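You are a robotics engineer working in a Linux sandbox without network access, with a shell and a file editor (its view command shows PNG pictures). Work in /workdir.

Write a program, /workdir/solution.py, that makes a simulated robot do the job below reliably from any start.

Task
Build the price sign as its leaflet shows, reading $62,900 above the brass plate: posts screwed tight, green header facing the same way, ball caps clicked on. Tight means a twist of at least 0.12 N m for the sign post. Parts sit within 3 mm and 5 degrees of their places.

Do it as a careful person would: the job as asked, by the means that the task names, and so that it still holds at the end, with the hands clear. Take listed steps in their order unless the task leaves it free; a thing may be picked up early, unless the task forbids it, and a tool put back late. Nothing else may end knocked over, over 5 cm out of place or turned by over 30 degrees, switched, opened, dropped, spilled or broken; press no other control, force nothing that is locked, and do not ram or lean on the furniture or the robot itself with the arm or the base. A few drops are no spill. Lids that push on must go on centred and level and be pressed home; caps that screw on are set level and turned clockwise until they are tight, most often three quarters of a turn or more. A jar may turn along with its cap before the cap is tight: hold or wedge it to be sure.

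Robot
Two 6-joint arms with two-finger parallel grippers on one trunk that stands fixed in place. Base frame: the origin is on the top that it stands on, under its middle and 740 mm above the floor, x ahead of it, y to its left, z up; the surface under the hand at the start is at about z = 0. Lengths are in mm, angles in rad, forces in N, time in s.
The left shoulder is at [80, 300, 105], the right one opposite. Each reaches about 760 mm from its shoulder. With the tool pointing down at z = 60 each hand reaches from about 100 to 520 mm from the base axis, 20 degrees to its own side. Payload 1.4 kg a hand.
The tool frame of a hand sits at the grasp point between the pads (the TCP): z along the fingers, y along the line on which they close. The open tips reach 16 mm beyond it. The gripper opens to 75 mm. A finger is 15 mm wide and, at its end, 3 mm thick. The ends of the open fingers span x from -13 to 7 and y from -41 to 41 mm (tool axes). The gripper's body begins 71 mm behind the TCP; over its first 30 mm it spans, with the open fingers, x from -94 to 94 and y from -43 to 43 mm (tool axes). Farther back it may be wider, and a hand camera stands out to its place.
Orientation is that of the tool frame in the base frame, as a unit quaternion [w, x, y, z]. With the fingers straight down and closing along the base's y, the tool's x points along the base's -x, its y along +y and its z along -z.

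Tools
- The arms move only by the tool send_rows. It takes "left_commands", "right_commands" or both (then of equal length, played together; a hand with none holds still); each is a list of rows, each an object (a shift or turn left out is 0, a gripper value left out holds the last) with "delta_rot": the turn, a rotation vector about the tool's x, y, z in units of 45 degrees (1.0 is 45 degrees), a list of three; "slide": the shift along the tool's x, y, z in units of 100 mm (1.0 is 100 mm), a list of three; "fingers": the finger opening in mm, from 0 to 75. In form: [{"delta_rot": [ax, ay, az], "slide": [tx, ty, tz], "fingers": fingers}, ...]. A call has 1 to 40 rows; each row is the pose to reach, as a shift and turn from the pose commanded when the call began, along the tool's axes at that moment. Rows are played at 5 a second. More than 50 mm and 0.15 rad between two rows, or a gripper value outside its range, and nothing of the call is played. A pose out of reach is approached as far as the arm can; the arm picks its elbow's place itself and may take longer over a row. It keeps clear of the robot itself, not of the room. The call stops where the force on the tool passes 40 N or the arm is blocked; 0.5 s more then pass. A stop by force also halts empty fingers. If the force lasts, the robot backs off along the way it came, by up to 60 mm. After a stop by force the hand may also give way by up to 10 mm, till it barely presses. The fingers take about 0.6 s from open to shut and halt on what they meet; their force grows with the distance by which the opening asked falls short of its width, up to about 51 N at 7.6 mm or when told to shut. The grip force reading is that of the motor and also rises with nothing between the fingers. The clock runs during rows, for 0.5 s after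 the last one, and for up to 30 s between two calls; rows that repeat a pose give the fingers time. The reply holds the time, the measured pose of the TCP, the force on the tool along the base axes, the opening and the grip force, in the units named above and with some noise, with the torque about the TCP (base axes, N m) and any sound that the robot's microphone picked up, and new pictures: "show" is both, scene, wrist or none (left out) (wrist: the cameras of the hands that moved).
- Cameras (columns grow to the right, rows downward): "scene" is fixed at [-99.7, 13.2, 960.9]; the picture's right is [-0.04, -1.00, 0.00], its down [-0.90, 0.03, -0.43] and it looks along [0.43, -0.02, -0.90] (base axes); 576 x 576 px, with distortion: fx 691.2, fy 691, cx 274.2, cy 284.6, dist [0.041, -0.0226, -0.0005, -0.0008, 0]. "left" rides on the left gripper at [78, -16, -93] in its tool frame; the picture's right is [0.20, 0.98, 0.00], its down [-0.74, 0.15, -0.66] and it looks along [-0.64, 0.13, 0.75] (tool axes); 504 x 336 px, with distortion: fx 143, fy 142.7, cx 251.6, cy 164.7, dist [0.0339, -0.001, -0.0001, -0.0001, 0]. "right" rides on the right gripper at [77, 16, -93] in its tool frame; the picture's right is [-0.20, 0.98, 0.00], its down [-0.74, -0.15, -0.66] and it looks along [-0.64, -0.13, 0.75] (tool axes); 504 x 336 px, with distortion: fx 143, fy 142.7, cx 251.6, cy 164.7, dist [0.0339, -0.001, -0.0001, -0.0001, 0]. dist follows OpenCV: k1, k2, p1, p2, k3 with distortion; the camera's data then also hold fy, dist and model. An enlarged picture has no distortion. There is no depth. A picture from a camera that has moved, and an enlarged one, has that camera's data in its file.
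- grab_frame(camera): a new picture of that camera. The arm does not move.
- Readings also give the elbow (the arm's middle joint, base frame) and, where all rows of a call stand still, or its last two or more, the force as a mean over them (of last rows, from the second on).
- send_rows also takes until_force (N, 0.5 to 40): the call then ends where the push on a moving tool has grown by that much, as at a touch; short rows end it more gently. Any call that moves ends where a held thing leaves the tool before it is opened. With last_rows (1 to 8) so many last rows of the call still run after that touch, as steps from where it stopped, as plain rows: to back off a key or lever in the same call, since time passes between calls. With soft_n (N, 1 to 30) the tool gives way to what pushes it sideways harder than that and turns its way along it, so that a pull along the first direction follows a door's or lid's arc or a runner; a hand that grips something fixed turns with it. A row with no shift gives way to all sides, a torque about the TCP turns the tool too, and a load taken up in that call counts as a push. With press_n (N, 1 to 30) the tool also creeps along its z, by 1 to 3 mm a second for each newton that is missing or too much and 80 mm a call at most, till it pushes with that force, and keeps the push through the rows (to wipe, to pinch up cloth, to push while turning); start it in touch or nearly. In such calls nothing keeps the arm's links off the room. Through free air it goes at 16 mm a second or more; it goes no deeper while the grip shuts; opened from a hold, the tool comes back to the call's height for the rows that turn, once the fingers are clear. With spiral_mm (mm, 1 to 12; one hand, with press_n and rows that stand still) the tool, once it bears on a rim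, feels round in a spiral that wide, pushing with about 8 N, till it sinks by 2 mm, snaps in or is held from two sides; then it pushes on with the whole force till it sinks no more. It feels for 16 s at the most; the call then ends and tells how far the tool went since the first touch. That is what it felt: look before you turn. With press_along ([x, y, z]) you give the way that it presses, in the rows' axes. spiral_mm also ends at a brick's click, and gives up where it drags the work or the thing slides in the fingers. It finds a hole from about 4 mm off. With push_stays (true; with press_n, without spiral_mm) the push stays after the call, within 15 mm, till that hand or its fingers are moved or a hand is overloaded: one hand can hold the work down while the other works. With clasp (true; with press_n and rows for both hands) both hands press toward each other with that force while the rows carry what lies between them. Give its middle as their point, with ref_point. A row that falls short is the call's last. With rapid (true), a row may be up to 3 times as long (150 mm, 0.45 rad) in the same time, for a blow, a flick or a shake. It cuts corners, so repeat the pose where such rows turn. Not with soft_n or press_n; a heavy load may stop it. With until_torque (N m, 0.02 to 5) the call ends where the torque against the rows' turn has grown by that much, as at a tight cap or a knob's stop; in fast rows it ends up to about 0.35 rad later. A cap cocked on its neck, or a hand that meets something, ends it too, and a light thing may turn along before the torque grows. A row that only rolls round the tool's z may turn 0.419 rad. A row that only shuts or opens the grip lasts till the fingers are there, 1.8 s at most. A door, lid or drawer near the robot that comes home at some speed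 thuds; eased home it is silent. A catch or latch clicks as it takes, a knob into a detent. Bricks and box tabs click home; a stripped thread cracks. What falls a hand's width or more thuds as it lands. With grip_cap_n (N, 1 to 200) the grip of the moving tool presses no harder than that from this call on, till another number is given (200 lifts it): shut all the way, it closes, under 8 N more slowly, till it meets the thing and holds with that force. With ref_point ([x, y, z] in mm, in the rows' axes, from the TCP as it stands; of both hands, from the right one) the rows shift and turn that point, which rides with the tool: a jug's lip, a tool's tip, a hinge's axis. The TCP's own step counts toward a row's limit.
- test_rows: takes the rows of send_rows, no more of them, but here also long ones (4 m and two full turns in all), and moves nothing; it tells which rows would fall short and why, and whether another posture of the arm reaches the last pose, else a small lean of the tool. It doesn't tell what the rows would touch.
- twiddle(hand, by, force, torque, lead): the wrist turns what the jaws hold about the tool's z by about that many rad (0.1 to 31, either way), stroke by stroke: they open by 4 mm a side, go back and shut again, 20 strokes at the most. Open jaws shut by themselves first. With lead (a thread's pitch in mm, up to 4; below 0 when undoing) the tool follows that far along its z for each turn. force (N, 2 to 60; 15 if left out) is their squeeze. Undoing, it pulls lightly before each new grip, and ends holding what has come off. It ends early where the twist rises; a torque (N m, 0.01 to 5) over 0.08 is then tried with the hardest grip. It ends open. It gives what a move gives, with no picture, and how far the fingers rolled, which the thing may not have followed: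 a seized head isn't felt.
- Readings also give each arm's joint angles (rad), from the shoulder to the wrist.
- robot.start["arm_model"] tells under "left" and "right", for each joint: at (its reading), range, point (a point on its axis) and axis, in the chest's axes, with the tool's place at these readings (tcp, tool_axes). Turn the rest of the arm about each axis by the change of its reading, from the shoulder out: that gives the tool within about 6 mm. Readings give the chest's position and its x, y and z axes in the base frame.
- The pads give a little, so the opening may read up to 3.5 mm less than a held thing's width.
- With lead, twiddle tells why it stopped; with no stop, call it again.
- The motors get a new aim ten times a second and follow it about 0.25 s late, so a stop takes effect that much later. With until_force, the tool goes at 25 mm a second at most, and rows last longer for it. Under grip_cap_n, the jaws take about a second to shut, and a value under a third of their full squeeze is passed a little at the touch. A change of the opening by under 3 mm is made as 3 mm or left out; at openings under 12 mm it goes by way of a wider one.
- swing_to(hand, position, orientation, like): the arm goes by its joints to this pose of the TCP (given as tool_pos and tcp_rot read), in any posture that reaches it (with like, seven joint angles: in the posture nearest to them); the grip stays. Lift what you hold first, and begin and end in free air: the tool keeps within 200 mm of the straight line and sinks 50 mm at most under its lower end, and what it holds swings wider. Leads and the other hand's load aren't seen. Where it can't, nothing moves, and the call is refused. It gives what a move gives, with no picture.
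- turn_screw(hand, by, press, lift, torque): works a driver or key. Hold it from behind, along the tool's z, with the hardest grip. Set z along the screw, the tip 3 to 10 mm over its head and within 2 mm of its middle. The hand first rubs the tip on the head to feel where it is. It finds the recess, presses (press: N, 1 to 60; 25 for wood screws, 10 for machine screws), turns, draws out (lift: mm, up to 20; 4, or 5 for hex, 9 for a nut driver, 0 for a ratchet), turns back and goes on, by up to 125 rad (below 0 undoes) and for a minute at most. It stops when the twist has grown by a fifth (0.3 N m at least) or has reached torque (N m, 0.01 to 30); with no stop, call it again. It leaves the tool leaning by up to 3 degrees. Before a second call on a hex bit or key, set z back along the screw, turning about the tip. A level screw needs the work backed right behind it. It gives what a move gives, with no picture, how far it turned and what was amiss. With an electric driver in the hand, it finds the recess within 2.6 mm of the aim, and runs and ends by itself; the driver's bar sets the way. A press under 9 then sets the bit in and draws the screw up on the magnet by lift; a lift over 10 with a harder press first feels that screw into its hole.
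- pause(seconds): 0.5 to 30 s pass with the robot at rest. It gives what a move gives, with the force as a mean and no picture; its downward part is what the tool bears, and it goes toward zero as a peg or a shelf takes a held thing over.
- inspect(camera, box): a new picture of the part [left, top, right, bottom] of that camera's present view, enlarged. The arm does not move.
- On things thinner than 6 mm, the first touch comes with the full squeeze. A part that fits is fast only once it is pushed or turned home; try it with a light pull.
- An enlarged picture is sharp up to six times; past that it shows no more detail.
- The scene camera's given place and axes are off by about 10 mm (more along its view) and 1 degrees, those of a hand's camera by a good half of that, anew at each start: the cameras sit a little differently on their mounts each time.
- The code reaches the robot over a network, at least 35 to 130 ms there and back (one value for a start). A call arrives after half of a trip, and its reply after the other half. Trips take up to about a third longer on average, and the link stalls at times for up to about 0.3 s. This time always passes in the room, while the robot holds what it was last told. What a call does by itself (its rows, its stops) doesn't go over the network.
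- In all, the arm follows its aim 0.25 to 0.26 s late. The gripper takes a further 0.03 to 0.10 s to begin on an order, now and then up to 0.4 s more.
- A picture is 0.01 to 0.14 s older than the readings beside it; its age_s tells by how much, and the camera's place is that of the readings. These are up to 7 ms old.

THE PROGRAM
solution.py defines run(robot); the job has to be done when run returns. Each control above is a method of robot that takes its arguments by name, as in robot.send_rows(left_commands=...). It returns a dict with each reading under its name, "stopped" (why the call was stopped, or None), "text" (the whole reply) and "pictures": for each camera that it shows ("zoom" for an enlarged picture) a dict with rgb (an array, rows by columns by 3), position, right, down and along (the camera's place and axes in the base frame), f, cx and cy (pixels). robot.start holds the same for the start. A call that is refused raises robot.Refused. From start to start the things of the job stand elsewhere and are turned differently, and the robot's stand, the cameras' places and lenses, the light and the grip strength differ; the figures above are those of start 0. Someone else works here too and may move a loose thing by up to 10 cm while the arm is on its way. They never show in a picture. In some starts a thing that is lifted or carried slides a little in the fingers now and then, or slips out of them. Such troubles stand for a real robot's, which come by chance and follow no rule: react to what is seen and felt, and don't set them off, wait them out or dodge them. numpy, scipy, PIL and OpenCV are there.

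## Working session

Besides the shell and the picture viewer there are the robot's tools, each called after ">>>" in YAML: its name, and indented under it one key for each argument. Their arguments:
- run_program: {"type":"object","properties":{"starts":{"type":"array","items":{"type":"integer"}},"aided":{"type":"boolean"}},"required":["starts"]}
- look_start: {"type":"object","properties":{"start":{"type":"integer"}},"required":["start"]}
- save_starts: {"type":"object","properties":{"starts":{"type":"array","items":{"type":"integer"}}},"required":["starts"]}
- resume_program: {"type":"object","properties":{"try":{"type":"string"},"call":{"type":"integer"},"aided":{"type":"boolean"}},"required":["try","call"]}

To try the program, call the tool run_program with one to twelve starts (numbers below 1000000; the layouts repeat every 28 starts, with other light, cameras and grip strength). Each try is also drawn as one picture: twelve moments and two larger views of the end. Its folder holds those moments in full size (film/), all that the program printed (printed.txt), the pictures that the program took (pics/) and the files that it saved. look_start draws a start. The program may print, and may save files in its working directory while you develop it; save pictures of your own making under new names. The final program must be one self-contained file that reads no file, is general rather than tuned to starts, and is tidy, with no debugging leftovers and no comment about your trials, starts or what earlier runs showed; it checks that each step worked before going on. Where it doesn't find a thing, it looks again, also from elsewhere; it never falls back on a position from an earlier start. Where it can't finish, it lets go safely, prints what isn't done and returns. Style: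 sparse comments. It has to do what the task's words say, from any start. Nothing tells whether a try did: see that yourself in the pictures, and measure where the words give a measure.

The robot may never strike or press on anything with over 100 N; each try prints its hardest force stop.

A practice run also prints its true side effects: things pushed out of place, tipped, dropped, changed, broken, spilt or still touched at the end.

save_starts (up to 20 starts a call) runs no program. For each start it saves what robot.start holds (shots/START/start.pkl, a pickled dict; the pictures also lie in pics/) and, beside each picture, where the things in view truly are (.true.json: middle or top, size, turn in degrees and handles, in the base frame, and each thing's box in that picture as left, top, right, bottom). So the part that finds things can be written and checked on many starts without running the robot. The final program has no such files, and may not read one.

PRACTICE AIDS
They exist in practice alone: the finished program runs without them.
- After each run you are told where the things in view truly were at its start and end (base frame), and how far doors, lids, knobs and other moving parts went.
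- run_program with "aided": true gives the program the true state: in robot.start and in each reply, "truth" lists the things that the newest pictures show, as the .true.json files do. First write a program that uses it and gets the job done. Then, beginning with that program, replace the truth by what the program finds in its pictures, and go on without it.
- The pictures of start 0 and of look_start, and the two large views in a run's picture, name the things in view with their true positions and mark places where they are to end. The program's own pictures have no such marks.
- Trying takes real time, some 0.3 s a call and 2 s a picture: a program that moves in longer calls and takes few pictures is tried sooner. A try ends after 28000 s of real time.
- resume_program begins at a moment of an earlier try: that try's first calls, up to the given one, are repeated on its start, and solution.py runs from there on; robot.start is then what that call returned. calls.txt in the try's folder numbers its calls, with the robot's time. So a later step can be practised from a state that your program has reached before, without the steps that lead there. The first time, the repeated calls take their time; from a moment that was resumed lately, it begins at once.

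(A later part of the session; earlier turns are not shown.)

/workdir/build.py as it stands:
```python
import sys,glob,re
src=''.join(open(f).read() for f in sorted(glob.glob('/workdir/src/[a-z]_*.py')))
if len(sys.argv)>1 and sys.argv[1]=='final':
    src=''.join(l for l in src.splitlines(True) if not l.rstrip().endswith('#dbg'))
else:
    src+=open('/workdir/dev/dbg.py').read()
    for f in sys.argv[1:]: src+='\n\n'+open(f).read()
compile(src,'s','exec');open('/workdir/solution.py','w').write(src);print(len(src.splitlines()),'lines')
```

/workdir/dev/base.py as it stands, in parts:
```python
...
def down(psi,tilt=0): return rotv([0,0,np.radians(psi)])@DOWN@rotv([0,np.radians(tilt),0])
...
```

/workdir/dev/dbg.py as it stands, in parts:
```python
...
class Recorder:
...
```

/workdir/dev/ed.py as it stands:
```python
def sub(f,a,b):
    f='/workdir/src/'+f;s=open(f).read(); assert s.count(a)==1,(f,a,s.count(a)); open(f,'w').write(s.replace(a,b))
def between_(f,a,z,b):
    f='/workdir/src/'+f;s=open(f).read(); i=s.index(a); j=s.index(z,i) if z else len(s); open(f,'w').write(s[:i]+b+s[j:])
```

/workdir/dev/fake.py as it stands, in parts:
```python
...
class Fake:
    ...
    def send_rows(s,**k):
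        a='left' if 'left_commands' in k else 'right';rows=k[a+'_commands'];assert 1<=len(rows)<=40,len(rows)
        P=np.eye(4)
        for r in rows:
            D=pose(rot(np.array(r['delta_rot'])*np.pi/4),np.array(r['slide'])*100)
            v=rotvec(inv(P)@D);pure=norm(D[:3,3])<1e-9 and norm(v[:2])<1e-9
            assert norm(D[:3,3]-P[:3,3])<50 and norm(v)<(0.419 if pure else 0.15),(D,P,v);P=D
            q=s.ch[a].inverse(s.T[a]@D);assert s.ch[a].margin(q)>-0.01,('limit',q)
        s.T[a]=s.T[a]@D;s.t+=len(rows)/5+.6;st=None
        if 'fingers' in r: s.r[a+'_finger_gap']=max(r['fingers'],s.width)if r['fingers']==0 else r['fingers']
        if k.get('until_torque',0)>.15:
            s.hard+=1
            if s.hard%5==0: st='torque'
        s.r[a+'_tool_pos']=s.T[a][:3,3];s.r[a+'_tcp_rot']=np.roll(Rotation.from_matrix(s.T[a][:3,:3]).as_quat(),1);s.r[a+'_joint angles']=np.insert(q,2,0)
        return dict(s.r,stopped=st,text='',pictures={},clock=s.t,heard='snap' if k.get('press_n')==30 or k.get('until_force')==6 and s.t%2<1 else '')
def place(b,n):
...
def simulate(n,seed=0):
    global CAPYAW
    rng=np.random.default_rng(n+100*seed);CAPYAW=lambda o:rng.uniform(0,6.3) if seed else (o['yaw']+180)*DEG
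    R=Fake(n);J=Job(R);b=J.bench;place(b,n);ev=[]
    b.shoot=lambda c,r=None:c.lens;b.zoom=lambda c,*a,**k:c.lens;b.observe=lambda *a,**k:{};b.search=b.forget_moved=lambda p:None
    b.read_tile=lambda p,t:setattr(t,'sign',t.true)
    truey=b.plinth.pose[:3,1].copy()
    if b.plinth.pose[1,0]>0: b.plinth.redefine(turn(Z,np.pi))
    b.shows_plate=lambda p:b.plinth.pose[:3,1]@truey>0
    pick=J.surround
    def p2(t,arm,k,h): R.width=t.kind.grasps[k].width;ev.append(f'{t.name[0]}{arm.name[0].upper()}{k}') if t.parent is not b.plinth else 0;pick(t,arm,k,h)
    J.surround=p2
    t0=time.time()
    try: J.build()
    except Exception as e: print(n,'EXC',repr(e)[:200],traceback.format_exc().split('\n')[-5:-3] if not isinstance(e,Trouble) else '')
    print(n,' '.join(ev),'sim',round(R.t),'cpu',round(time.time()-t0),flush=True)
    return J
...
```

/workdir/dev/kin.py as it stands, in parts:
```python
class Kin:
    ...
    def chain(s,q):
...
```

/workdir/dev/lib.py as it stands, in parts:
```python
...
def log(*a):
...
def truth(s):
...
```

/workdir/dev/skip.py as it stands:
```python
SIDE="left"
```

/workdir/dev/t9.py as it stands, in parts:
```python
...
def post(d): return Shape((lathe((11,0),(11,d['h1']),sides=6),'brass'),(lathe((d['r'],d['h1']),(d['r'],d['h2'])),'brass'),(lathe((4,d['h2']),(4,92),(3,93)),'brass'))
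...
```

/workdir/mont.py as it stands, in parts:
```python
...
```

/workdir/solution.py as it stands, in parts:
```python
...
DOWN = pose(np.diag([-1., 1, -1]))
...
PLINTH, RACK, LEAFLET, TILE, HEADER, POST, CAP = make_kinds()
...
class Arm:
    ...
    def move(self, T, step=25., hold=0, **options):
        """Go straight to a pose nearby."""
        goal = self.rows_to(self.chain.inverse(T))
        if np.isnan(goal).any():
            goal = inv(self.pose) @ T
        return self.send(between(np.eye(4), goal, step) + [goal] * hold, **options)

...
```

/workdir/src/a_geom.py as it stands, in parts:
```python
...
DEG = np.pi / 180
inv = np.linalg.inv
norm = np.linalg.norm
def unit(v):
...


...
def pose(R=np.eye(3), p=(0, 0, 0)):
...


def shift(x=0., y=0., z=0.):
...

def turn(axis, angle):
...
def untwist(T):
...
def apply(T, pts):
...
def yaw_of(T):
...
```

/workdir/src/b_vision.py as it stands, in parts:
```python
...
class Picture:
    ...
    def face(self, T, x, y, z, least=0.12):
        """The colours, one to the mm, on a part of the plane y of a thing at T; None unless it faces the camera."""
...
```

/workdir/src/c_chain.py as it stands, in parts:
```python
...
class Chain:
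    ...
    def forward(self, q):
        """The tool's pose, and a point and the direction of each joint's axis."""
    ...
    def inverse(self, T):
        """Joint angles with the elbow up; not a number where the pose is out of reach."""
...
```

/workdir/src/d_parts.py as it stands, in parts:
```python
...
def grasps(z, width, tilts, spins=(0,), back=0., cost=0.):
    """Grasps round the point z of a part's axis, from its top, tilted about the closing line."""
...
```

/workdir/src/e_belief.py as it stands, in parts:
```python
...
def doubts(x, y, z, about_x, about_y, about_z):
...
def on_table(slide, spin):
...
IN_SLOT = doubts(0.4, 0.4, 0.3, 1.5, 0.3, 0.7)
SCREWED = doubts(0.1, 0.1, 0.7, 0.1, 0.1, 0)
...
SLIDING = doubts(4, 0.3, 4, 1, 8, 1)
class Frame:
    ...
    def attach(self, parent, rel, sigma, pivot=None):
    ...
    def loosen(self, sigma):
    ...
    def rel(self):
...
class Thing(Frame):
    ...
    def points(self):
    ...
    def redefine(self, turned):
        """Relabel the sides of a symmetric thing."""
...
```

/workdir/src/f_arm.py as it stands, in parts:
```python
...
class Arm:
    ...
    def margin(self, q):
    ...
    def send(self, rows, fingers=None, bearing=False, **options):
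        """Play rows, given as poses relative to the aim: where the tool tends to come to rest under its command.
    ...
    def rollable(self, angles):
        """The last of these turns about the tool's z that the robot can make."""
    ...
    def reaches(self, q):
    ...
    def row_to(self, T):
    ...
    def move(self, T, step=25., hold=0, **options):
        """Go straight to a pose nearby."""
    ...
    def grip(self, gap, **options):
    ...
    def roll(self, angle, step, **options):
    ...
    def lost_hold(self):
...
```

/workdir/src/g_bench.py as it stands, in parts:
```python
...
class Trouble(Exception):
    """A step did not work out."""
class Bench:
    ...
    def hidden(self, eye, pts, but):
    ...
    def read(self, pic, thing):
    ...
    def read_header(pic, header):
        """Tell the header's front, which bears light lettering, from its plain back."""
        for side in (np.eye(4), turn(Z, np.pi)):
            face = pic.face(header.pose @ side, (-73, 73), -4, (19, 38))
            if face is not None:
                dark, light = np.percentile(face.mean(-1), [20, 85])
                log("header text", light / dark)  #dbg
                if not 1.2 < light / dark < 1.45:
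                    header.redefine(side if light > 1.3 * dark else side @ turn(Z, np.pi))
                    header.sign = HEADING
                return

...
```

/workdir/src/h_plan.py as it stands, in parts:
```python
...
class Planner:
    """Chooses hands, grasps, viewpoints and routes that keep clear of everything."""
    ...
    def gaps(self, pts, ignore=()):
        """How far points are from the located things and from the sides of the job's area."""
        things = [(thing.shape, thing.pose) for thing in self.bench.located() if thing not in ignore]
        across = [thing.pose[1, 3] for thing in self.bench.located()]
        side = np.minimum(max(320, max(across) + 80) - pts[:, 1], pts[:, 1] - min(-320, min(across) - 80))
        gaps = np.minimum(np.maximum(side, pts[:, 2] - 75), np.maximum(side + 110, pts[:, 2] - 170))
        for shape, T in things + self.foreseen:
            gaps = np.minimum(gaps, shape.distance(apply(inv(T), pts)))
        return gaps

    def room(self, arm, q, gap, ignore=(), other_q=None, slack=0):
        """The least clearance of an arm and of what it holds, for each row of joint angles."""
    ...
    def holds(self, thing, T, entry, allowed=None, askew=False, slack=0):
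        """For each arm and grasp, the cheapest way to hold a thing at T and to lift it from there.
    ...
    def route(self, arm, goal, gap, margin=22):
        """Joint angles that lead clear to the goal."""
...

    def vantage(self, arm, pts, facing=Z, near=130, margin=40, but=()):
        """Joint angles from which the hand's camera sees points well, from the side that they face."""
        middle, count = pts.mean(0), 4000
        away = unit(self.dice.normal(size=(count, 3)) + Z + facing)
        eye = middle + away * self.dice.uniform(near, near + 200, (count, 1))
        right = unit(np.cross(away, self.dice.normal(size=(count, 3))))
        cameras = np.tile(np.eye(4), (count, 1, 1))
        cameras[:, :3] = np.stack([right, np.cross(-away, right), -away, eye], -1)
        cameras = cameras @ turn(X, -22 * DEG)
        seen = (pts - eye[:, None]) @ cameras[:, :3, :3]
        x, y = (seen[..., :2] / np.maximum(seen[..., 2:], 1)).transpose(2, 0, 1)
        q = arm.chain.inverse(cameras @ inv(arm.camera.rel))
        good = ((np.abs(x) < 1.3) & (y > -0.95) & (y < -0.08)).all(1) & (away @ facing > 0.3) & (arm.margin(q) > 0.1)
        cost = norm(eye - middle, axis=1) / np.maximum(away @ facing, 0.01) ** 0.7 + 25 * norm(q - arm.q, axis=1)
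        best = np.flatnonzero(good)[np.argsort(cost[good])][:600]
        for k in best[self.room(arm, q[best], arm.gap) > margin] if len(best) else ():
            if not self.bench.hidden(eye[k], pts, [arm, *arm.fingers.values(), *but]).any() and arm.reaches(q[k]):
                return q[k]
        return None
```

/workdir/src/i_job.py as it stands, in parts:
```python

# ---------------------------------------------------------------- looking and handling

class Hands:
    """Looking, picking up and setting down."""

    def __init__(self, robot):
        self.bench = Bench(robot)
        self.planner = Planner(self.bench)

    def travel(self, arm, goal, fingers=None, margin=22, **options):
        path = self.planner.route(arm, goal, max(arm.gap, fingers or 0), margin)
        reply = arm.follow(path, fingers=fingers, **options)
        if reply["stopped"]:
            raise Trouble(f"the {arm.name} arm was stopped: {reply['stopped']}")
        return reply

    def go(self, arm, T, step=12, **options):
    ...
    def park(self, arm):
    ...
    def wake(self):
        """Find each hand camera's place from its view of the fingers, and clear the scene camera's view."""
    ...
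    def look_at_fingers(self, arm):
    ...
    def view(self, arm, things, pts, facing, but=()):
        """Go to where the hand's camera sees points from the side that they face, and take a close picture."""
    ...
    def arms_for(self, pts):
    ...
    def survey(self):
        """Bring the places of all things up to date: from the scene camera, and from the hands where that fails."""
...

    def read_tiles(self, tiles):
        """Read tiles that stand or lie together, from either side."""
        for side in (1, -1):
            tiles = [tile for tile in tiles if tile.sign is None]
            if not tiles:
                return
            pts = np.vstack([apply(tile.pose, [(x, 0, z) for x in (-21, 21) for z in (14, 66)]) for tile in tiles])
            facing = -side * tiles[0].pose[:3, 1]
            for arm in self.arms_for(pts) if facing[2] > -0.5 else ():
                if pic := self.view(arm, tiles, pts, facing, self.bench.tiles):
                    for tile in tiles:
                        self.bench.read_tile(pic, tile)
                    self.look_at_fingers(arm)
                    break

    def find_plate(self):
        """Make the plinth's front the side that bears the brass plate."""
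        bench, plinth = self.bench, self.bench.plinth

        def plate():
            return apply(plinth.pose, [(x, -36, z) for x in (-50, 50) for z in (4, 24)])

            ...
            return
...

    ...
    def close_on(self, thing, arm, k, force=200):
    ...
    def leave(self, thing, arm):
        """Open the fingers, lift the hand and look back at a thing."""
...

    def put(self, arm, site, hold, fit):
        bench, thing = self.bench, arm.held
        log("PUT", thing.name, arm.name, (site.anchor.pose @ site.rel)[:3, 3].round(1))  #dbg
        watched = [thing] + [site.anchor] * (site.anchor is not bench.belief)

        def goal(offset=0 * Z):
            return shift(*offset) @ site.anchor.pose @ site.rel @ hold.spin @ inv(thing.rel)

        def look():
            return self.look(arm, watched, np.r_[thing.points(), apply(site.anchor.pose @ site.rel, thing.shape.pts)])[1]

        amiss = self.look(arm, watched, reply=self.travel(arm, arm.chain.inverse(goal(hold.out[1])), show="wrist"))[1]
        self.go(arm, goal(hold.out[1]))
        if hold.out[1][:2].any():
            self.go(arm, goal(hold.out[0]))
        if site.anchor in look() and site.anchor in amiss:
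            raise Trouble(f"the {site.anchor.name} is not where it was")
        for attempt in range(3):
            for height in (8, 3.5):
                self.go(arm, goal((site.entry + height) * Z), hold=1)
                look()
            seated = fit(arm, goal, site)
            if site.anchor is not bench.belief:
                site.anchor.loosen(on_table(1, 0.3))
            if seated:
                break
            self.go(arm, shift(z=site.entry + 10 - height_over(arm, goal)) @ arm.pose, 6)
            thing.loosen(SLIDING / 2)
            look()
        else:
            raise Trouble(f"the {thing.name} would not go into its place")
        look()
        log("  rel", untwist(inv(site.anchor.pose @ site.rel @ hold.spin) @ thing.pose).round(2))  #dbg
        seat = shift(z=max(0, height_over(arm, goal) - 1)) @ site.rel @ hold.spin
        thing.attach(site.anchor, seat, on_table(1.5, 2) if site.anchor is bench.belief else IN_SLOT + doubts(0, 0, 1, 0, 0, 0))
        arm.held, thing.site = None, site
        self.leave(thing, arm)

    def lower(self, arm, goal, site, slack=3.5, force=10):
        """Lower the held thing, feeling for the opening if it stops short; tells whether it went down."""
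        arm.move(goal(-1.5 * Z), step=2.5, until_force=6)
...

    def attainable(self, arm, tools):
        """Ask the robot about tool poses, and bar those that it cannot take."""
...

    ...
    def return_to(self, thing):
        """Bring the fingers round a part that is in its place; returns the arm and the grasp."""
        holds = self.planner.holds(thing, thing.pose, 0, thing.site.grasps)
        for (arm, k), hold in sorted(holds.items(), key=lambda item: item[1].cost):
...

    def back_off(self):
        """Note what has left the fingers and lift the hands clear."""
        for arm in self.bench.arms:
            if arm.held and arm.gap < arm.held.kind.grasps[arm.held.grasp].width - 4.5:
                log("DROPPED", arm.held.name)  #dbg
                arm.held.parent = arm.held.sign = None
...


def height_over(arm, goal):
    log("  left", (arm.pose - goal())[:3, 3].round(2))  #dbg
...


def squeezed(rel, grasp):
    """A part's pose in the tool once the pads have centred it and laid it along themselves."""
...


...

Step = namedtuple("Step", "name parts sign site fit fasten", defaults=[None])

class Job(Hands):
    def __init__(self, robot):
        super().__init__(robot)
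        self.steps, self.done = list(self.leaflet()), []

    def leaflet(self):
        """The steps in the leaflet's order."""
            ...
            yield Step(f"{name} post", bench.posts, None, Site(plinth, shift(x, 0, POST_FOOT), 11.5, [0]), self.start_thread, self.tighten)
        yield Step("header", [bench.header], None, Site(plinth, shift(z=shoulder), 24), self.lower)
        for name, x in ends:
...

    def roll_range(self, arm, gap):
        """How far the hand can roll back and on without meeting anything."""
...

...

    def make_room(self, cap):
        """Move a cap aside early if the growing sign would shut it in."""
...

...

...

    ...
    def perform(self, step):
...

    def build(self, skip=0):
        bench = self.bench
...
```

```bash
cd /workdir; cat > /tmp/e.py <<'E'
exec(open('/workdir/dev/ed.py').read())
sub('g_bench.py','if not 1.2 < light / dark < 1.45:','if not 1.35 < light / dark < 2:')
sub('g_bench.py','light > 1.3 * dark','light > 1.5 * dark')
J='i_job.py'
sub(J,'''class Hands:
''','''class Landing:
    """The way of a held thing down to its site."""

    def __init__(self, arm, site, spin):
        self.arm, self.thing, self.site, self.spin = arm, arm.held, site, spin

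    def seat(self):
        return self.site.anchor.pose @ self.site.rel @ self.spin

    def tool(self, x=0., y=0., z=0., yaw=0.):
        """The tool's pose that holds the thing so far off its seat."""
        return shift(x, y, z) @ self.seat() @ turn(Z, yaw) @ inv(self.thing.rel)

    def offset(self):
        return np.r_[(self.thing.pose - self.seat())[:3, 3], yaw_of(inv(self.seat()) @ self.thing.pose)]

    def descend(self, force, x=0., y=0., yaw=0., depth=4):
        """Go down till the thing bears with that force; returns how high above its seat it stays."""
        self.arm.move(self.tool(x, y, -depth, yaw), step=2.5, until_force=force)
        return self.height()

    def tap(self, x, y, yaw):
        """Lift the thing a little and set it down softly elsewhere; returns how far it sank."""
        level = self.offset()[2]
        self.arm.send([self.arm.row_to(self.tool(x, y, level + z, yaw)) for z in (3, 3, 3, 0.5, -2, -4.5)], bearing=True)
        return level - self.height()

    def height(self):
        if self.arm.lost_hold():
            raise Trouble(f"the {self.thing.name} slipped from the fingers")
        log("  left", (self.offset() * [1, 1, 1, 57.3]).round(2), (self.arm.pose[:3, :3].T @ np.r_[self.offset()[:2], 0]).round(1))  #dbg
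        return self.offset()[2]

    def feel(self, slack, dice):
        """Tap on the likeliest places of the opening in turn, till the thing is down to slack above its seat."""
        lever = self.thing.shape.pts[:, 0].max()
        guesses = dice.normal(size=(800, 3)) * [1.5, 1.5, 0 if self.thing.kind.round else 0.8]
        odds, near = np.ones(len(guesses)), np.exp(-cdist(guesses, guesses, "sqeuclidean") / 1.5)
        for _ in range(TAPS):
            odds *= 1 - 0.85 * np.exp(-((guesses - self.offset()[[0, 1, 3]] * [1, 1, lever]) ** 2).sum(1) / 1.3)
            if self.tap(*guesses[(near @ odds).argmax()] / [1, 1, lever]) > 2.2:
                if self.descend(6, *self.offset()[[0, 1, 3]]) <= slack:
                    return True
        return False


class Hands:
''')
sub(J,'# ---------------------------------------------------------------- looking and handling\n\n','# ---------------------------------------------------------------- looking and handling\n\nTAPS = 20\n\n\n')
sub(J,'''        path = self.planner.route(arm, goal, max''','''        if np.isnan(goal).any():
            raise Trouble(f"the place is out of the {arm.name} arm's reach")
        path = self.planner.route(arm, goal, max''')
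between_(J,'    def read_tiles','    def find_plate','''    def read(self, things):
        """Read the faces of things that stand or lie together, from either side."""
        bench = self.bench
        for side, rank in itertools.product((1, -1), (0, 1)):
            things = [thing for thing in things if thing.located and thing.sign is None]
            if not things:
                return
            pts = np.vstack([apply(thing.pose, [(x, 0, z) for x in (-21, 21) for z in (14, 66)]) for thing in things])
            arm, facing = self.arms_for(pts)[rank], -side * things[0].pose[:3, 1]
            if facing[2] > -0.5 and not arm.held and (pic := self.view(arm, things, pts, facing, bench.tiles)):
                for thing in things:
                    bench.read(pic, thing)
                self.look_at_fingers(arm)

''')
between_(J,'    def put(self','    def attainable','''    def put(self, arm, site, hold, fit):
        bench, thing, landing = self.bench, arm.held, Landing(arm, site, hold.spin)
        log("PUT", thing.name, arm.name, landing.seat()[:3, 3].round(1))  #dbg
        watched = [thing] + [site.anchor] * (site.anchor is not bench.belief)

        def look():
            return self.look(arm, watched, np.r_[thing.points(), apply(landing.seat(), thing.shape.pts)])[1]

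        reply = self.travel(arm, arm.chain.inverse(landing.tool(*hold.out[1])), show="wrist")
        amiss = self.look(arm, watched, reply=reply)[1]
        self.go(arm, landing.tool(*hold.out[1]))
        if hold.out[1][:2].any():
            self.go(arm, landing.tool(*hold.out[0]))
        if site.anchor in look() and site.anchor in amiss:
            raise Trouble(f"the {site.anchor.name} is not where it was")
        for _ in range(3):
            for height in (8, 3.5):
                self.go(arm, landing.tool(z=site.entry + height), hold=1)
                look()
            seated = fit(landing)
            if site.anchor is not bench.belief:
                site.anchor.loosen(on_table(1, 0.3))
            if seated:
                break
            self.go(arm, shift(z=site.entry + 10 - landing.height()) @ arm.pose, 6)
            thing.loosen(SLIDING / 2)
            look()
        else:
            raise Trouble(f"the {thing.name} would not go into its place")
        look()
        log("  rel", untwist(inv(landing.seat()) @ thing.pose).round(2))  #dbg
        seat = shift(z=max(0, landing.height() - 1) * (site.anchor is not bench.belief)) @ site.rel @ hold.spin
        thing.attach(site.anchor, seat, on_table(1.5, 2) if site.anchor is bench.belief else IN_SLOT + doubts(0, 0, 1, 0, 0, 0))
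        arm.held, thing.site = None, site
        self.leave(thing, arm)

    def lower(self, landing, slack=6.5):
        """Lower the held thing, feeling for the opening if it stops short; tells whether it went down."""
        if landing.descend(6) > slack and landing.site.entry and not landing.feel(slack, self.planner.dice):
            return False
        return landing.descend(8, *landing.offset()[[0, 1, 3]]) < slack + 3

''')
sub(J,'''            if arm.held and arm.gap < arm.held.kind.grasps[arm.held.grasp].width - 4.5:
''','''            if arm.lost_hold():
''')
between_(J,'def height_over','def squeezed','')
sub(J,'yield Step("header", [bench.header], None,','yield Step("header", [bench.header], HEADING,')
between_(J,'    def roll_range','    def make_room','''    def roll_range(self, arm, gap, sense):
        """How far the hand can roll one way without meeting anything."""
        angles = sense * np.arange(0.12, 4.2, 0.12)
        q = arm.chain.inverse(np.array([arm.pose @ turn(Z, angle) for angle in angles]))
        free = (arm.margin(q) > 0.05) & (self.planner.room(arm, q, gap, self.bench.posts, slack=25) > 0)
        return arm.rollable(angles[:np.argmin(np.r_[free, False])])

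    def spin_on(self, arm):
        """A quick stroke with a light grip, which slips before the thread can suffer."""
        arm.grip(0, grip_cap_n=12)
        before = arm.read_q[5]  #dbg
        arm.roll(self.roll_range(arm, 20, 1), 0.3, until_torque=0.1)
        log("  SPIN", round(arm.read_q[5] - before, 2))  #dbg

    def meets_torque(self, arm):
        """A short, slow stroke with the grip as it is; tells whether the twist rose."""
        before = arm.read_q[5]  #dbg
        stopped = arm.roll(min(0.5, self.roll_range(arm, 20, 1)), 0.04, until_torque=TWIST)["stopped"]
        log("  STROKE", round(arm.read_q[5] - before, 2), bool(stopped), round(yaw_of(self.bench.plinth.pose) / DEG, 1))  #dbg
        return "torque" in (stopped or "")

    def start_thread(self, landing):
        seated = self.lower(landing, slack=8.5)
        if seated:
            self.spin_on(landing.arm)
        return seated

    def tighten(self, post):
        """Turn a post stroke by stroke until two slow strokes with the hardest grip meet the torque."""
        site, plinth = post.site, self.bench.plinth
        post.attach(plinth, site.rel @ shift(z=3), SCREWED * [1, 1, 3, 1, 1, 1])
        arm, k = self.return_to(post)
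        for _ in range(24):
            arm.roll(self.roll_range(arm, 32, -1), 0.38, fingers=32)
            plinth.loosen(on_table(1, 0.3))
            post.loosen(doubts(0, 0, 1.5, 0, 0, 0))
            self.look(arm, [post], np.r_[post.points(), apply(post.pose, 45 * np.array([X, Y, -X, -Y]))])
            axis = plinth.pose @ site.rel @ shift(z=70) @ DOWN
            self.go(arm, axis @ turn(Z, yaw_of(inv(axis) @ arm.pose)), hold=1)
            self.close_on(post, arm, k)
            log("  POSTZ", (post.rel - site.rel)[2, 3].round(2))  #dbg
            if self.meets_torque(arm) and self.meets_torque(arm):
                break
            self.spin_on(arm)
            arm.grip(32)
        else:
            raise Trouble("the post did not get tight")
        plinth.loosen(on_table(1, 0.5))
        self.leave(post, arm)

    def push_on(self, landing):
        landing.arm.heard = ""
        if landing.descend(6) > 10 and not landing.feel(10, self.planner.dice):
            return False
        height = landing.descend(PUSH, *landing.offset()[[0, 1, 3]], depth=25)
        return "snap" in landing.arm.heard or height < 8

    def click(self, cap):
        """Press a cap home with a fresh, straight grip, unless it was heard to snap on."""
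        for attempt in range(3):
            if any("snap" in arm.heard for arm in self.bench.arms):
                break
            if attempt == 2:
                raise Trouble("the cap did not click")
            arm, k = self.return_to(cap)
            self.close_on(cap, arm, k)
            arm.move(shift(z=-30) @ arm.pose, step=2, until_force=PUSH + 5)
            cap.loosen(doubts(0, 0, 3, 0, 0, 0))
            self.bench.plinth.loosen(on_table(1, 0.3))
            self.leave(cap, arm)
        for arm in self.bench.arms:
            arm.heard = ""

''')
sub(J,'Step = namedtuple("Step"','TWIST, PUSH = 0.2, 26\n\nStep = namedtuple("Step"')
between_(J,'    def build(',None,'''    def prepare(self):
        """Find the things, and learn what is still unknown about their faces."""
        bench = self.bench
        self.survey()
        if not (bench.plinth.located and bench.rack.located):
            raise Trouble("the plinth and the rack were not both found")
        if not self.front_known:
            self.find_plate()
            self.front_known = True
        for left in (True, False):
            self.read([tile for tile in bench.tiles if tile.parent is bench.rack and (tile.rel[0, 3] < 0) == left])
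        for thing in (*bench.tiles, bench.header):
            if thing.parent is bench.belief:
                self.read([thing])
        log("SIGNS", [tile.sign for tile in bench.tiles], bench.header.sign)  #dbg
        for cap in bench.caps:
            if cap.parent is bench.belief and not self.done:
                self.make_room(cap)

    def build(self):
        setbacks = 0
        self.wake()
        while len(self.done) < len(self.steps):
            try:
                self.back_off()
                self.prepare()
                for step in self.steps[len(self.done):]:
                    log("STEP", step.name, setbacks)  #dbg
                    self.perform(step)
                    self.done.append(step)
                    setbacks = 0
            except Trouble as trouble:
                log("TROUBLE", trouble)  #dbg
                print(self.steps[len(self.done)].name, trouble)  #dbg
                setbacks += 1
                if setbacks == 4:
                    break
        self.back_off()
        for arm in self.bench.arms:
            self.park(arm)
''')
sub(J,'self.steps, self.done = list(self.leaflet()), []','self.steps, self.done, self.front_known = list(self.leaflet()), [], False')
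E
python3 /tmp/e.py; cat > dev/q5.py <<'E'
def run(robot):
    try:
        job = Job(Recorder(robot))
        job.steps = job.steps[SKIP:]
        job.build()
        print("steps done", len(job.done))
    except Exception:
        traceback.print_exc()
E
sed -i "s/b.read_tile=lambda p,t:setattr(t,'sign',t.true)/b.read=lambda p,t:setattr(t,'sign',getattr(t,'true',HEADING))/; s/heard='snap' if k.get('press_n')==30 or k.get('until_force')==6 and s.t%2<1 else ''/heard='snap' if k.get('until_force',0)>30 or k.get('until_force')==26 and s.t%2<1 else ''/; s/if s.hard%5==0: st='torque'/if s.hard%6 in(5,0): st='torque'/" dev/fake.py; time python3 dev/fake.py "[0,24]"
```

```text
right cap the cap is out of reach
right cap the cap is out of reach
right cap the cap is out of reach
right cap the cap is out of reach
0 tL1 tR5 tR6 tL1 tR6 tL3 pL0 pR0 hR10 cL8 cR4 sim 540 cpu 12
tile 1 the brass plate was not found
tile 1 the brass plate was not found
tile 1 the brass plate was not found
tile 1 the brass plate was not found
24  sim 9 cpu 1
real	0m13.440s
user	0m14.638s
sys	0m0.084s
```

```bash
cd /workdir; cat > dev/t30.py <<'E'
exec(open('/workdir/dev/fake.py').read().split("if __name__")[0])
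V=Planner.vantage
def v2(s,arm,pts,facing=Z,**k):
    q=V(s,arm,pts,facing,**k);print('vantage',arm.name,pts.mean(0).round(),facing.round(2),q is not None);return q
Planner.vantage=v2
H=Planner.holds
def h2(s,thing,T,entry,*a,**k):
    r=H(s,thing,T,entry,*a,**k)
    if thing.kind is CAP and T[2,3]>90: print('holds',T[:3,3].round(1),entry,{(a.name[0],k):round(h.cost,1) for (a,k),h in r.items()})
    return r
Planner.holds=h2
simulate(int(sys.argv[1]))
E
python3 dev/t30.py 24 | head -8; python3 dev/t30.py 0 | tail -8
```

```text
vantage right [207. -87.  14.] [ 1.   -0.07 -0.  ] False
vantage left [207. -87.  14.] [ 1.   -0.07 -0.  ] False
vantage right [135. -81.  14.] [-1.    0.07 -0.  ] False
vantage left [135. -81.  14.] [-1.    0.07 -0.  ] False
tile 1 the brass plate was not found
vantage right [207. -87.  14.] [ 1.   -0.07 -0.  ] False
vantage left [207. -87.  14.] [ 1.   -0.07 -0.  ] False
vantage right [135. -81.  14.] [-1.    0.07 -0.  ] False
right cap the cap is out of reach
holds [ 210.9 -223.   107.8] 0 {}
right cap the cap is out of reach
holds [ 210.9 -223.   107.8] 0 {}
right cap the cap is out of reach
holds [ 210.9 -223.   107.8] 0 {}
right cap the cap is out of reach
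0 tL1 tR5 tR6 tL1 tR6 tL3 pL0 pR0 hR10 cL8 cR4 sim 540 cpu 11
```

```bash
cd /workdir; cat > /tmp/e.py <<'E'
exec(open('/workdir/dev/ed.py').read())
between_('h_plan.py','    def vantage',None,'''    def vantage(self, arm, pts, facing=Z, near=130, margin=40, but=()):
        """Joint angles from which the hand's camera sees points well, from the side that they face."""
        middle, count = pts.mean(0), 12000
        away = unit(self.dice.normal(size=(count, 3)) + Z + facing)
        eye = middle + away * self.dice.uniform(near, near + 300, (count, 1))
        right = unit(np.cross(away, self.dice.normal(size=(count, 3))))
        cameras = np.tile(np.eye(4), (count, 1, 1))
        cameras[:, :3] = np.stack([right, np.cross(-away, right), -away, eye], -1)
        cameras = cameras @ turn(X, -22 * DEG)
        seen = (pts - eye[:, None]) @ cameras[:, :3, :3]
        x, y = (seen[..., :2] / np.maximum(seen[..., 2:], 1)).transpose(2, 0, 1)
        q = arm.chain.inverse(cameras @ inv(arm.camera.rel))
        good = ((np.abs(x) < 1.3) & (y > -0.95) & (y < -0.08)).all(1) & (away @ facing > 0.18) & (arm.margin(q) > 0.1)
        cost = norm(eye - middle, axis=1) / np.maximum(away @ facing, 0.01) ** 0.7 + 25 * norm(q - arm.q, axis=1)
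        best = np.flatnonzero(good)[np.argsort(cost[good])][:2000]
        for k in best[self.room(arm, q[best], arm.gap) > margin] if len(best) else ():
            if not self.bench.hidden(eye[k], pts, [arm, *arm.fingers.values(), *but]).any() and arm.reaches(q[k]):
                return q[k]
        return None
''')
sub('i_job.py','for x in (-50, 50) for z in (4, 24)])','for x in (-50, 50) for z in (10, 24)])')
E
python3 /tmp/e.py; cat > dev/t31.py <<'E'
exec(open('/workdir/dev/fake.py').read().split("if __name__")[0])
CAPYAW=lambda o:0
for n in range(28):
    R=Fake(n);J=Job(R);b=J.bench;place(b,n);b.observe=lambda *a,**k:{};b.zoom=lambda c,*a,**k:c.lens;J.wake();out=[]
    for side in (0,1):
        b.plinth.redefine(turn(Z,np.pi));pts=apply(b.plinth.pose,[(x,-36,z) for x in(-50,50) for z in(10,24)]);f=-b.plinth.pose[:3,1]
        s=''
        for arm in b.arms:
            q=J.planner.vantage(arm,pts,f,but=[b.plinth])
            s+=' --' if q is None else ' %.2f'%(unit((arm.chain.forward(q)[0]@arm.camera.rel)[:3,3]-pts.mean(0))@f)
        out.append(('far' if f[0]>0 else 'near')+s)
    print(n,*sorted(out),end=' | ' if n%3<2 else '\n')
E
time python3 dev/t31.py
```

```text
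0 far 0.71 0.43 near 0.38 0.56 | 1 far -- -- near -- -- | 2 far 0.40 0.51 near 0.68 0.62
3 far -- 0.39 near -- 0.65 | 4 far -- -- near -- -- | 5 far -- -- near -- --
6 far -- -- near -- -- | 7 far -- 0.46 near -- 0.72 | 8 far 0.57 0.34 near 0.55 0.81
9 far -- -- near -- -- | 10 far -- 0.48 near -- 0.70 | 11 far -- -- near 0.74 --
12 far -- 0.30 near -- 0.67 | 13 far 0.27 -- near 0.67 -- | 14 far 0.56 -- near 0.49 --
15 far -- -- near -- -- | 16 far -- 0.57 near -- 0.28 | 17 far 0.28 -- near 0.86 --
18 far -- 0.43 near -- 0.76 | 19 far -- 0.57 near -- 0.62 | 20 far -- -- near -- 0.88
21 far -- 0.56 near -- 0.46 | 22 far -- 0.56 near -- 0.18 | 23 far -- -- near -- --
24 far -- -- near -- -- | 25 far 0.40 0.71 near 0.59 0.28 | 26 far -- 0.44 near -- 0.74
27 far -- -- near -- -- | 
real	0m13.099s
user	0m22.427s
sys	0m0.228s
```

```bash
cd /workdir; cat > dev/t28.py <<'E'
exec(open('/workdir/dev/lib.py').read())
for n in (0,3,16,20,24,26):
    print(n,[(t['name'],t['centre'],t['size']) for t in truth(n) if not any(w in t['name'] for w in('sign','ball cap','tile'))])
E
python3 dev/t28.py; python3 mont.py v/a.png 3 500 shots/3/pics/000_scene.png shots/20/pics/000_scene.png shots/0/pics/000_scene.png
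```

```text
0 [('light bulb', [420.0, 462.0, 38.0], [21.0, 21.0, 61.0]), ('light bulb', [420.0, 510.0, 38.0], [21.0, 21.0, 61.0]), ('bulb block', [420.0, 510.0, 9.0], [144.0, 48.0, 18.0])]
3 [('light bulb', [420.0, 362.0, 38.0], [21.0, 21.0, 61.0]), ('light bulb', [420.0, 410.0, 38.0], [21.0, 21.0, 61.0]), ('bulb block', [420.0, 410.0, 9.0], [144.0, 48.0, 18.0])]
16 [('light bulb', [420.0, 362.0, 38.0], [21.0, 21.0, 61.0]), ('light bulb', [420.0, 410.0, 38.0], [21.0, 21.0, 61.0]), ('bulb block', [420.0, 410.0, 9.0], [144.0, 48.0, 18.0])]
20 [('light bulb', [420.0, 362.0, 38.0], [21.0, 21.0, 61.0]), ('light bulb', [420.0, 410.0, 38.0], [21.0, 21.0, 61.0]), ('bulb block', [420.0, 410.0, 9.0], [144.0, 48.0, 18.0])]
24 [('light bulb', [420.0, 362.0, 38.0], [21.0, 21.0, 61.0]), ('light bulb', [420.0, 410.0, 38.0], [21.0, 21.0, 61.0]), ('bulb block', [420.0, 410.0, 9.0], [144.0, 48.0, 18.0])]
26 [('light bulb', [420.0, 362.0, 38.0], [21.0, 21.0, 61.0]), ('light bulb', [420.0, 410.0, 38.0], [21.0, 21.0, 61.0]), ('bulb block', [420.0, 410.0, 9.0], [144.0, 48.0, 18.0])]
```

View /workdir/v/a.png

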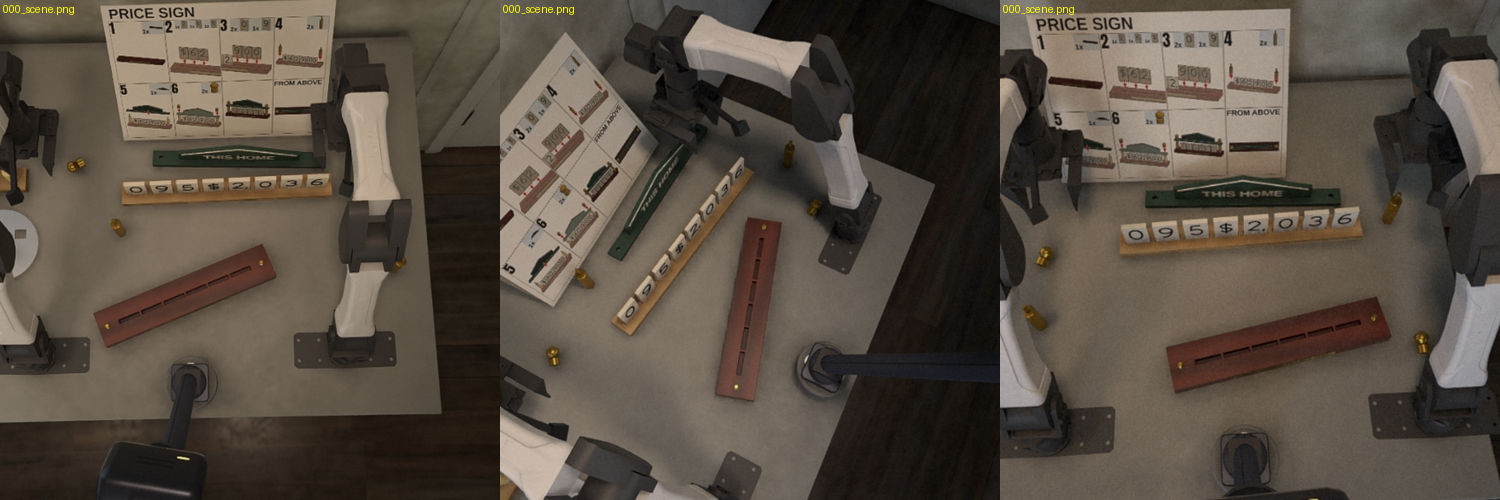

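```bash
cd /workdir; cat > /tmp/e.py <<'E'
exec(open('/workdir/dev/ed.py').read())
sub('h_plan.py','''        gaps = np.minimum(np.maximum(side, pts[:, 2] - 75), np.maximum(side + 110, pts[:, 2] - 170))
''','''        gaps = np.minimum(np.maximum(side, pts[:, 2] - 75), np.maximum(side + 110, pts[:, 2] - 170))
        gaps = np.maximum(gaps, 190 - pts[:, 0])
''')
sub('i_job.py','holds = self.planner.holds(thing, thing.pose, 0, thing.site.grasps)','holds = self.planner.holds(thing, thing.pose, 0, thing.site.grasps, askew=True)')
E
python3 /tmp/e.py; python3 dev/t31.py; python3 dev/t30.py 0 | tail -8
```

```text
0 far 0.71 0.43 near 0.38 0.81 | 1 far 0.55 0.47 near 0.48 0.52 | 2 far 0.40 0.51 near 0.68 0.62
3 far 0.64 0.39 near 0.28 0.65 | 4 far 0.41 0.48 near 0.60 0.67 | 5 far 0.27 0.37 near 0.78 0.73
6 far 0.49 0.40 near 0.66 0.81 | 7 far 0.44 0.46 near 0.54 0.72 | 8 far 0.71 0.34 near 0.55 0.72
9 far 0.42 0.38 near 0.64 0.55 | 10 far 0.43 0.48 near 0.76 0.70 | 11 far -- 0.35 near 0.74 0.64
12 far -- 0.30 near -- 0.67 | 13 far 0.27 0.46 near 0.67 0.61 | 14 far 0.56 -- near 0.49 --
15 far 0.44 -- near 0.52 0.67 | 16 far 0.55 0.57 near 0.50 0.28 | 17 far 0.28 0.51 near 0.86 0.67
18 far 0.71 0.43 near 0.29 0.76 | 19 far 0.21 0.57 near 0.74 0.62 | 20 far 0.72 -- near 0.29 0.88
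21 far 0.52 0.56 near 0.54 0.46 | 22 far -- 0.56 near 0.78 0.33 | 23 far 0.45 0.48 near 0.60 0.54
24 far 0.55 -- near 0.36 -- | 25 far 0.51 0.71 near 0.62 0.28 | 26 far 0.64 0.44 near 0.42 0.74
27 far 0.27 0.46 near 0.78 0.70 | vantage left [382.  92.  45.] [-1.   -0.03 -0.  ] True
vantage right [ 390. -116.   45.] [-1.   -0.03 -0.  ] True
vantage right [462. -20.  40.] [-1.    0.03 -0.  ] True
holds [149.1  95.  107.8] 12 {('l', 0): np.float64(0.2), ('l', 1): np.float64(1.7), ('l', 2): np.float64(0.2), ('l', 3): np.float64(0.9), ('l', 4): np.float64(0.2), ('l', 5): np.float64(1.0), ('l', 6): np.float64(0.2), ('l', 7): np.float64(1.2), ('l', 8): np.float64(0.3), ('l', 9): np.float64(1.4), ('l', 10): np.float64(1.8), ('l', 11): np.float64(2.4), ('r', 0): np.float64(0.4), ('r', 2): np.float64(0.2), ('r', 4): np.float64(0.2), ('r', 6): np.float64(1.1)}
holds [149.1  95.  107.8] 0 {('l', 0): np.float64(0.2), ('l', 1): np.float64(1.7), ('l', 2): np.float64(0.2), ('l', 3): np.float64(0.9), ('l', 4): np.float64(0.2), ('l', 5): np.float64(1.0), ('l', 6): np.float64(0.2), ('l', 7): np.float64(1.2), ('l', 8): np.float64(0.3), ('l', 9): np.float64(1.4), ('l', 10): np.float64(1.8), ('l', 11): np.float64(2.5), ('r', 0): np.float64(0.4), ('r', 2): np.float64(0.2), ('r', 4): np.float64(0.2), ('r', 6): np.float64(1.1)}
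holds [ 210.9 -223.   107.8] 12 {('l', 4): np.float64(1.1), ('l', 6): np.float64(1.9), ('r', 0): np.float64(1.6), ('r', 2): np.float64(1.3), ('r', 3): np.float64(3.0), ('r', 4): np.float64(1.9), ('r', 6): np.float64(2.2)}
holds [ 210.9 -223.   107.8] 0 {('l', 4): np.float64(1.1), ('l', 6): np.float64(1.9), ('r', 0): np.float64(1.6), ('r', 2): np.float64(1.3), ('r', 3): np.float64(3.0), ('r', 4): np.float64(1.9), ('r', 6): np.float64(2.2)}
0 tL1 tR5 tR6 tL1 tR6 tL3 pL0 pR0 hR10 cL8 cR4 sim 581 cpu 7
```

```bash
cd /workdir; echo "SKIP=0" > dev/skip.py; python3 build.py dev/q5.py dev/skip.py; df -h /workdir | tail -1; du -sh runs
```

```text
1948 lines
/dev/vda        252G  3.0G   79G   4% /
1.6G	runs
```

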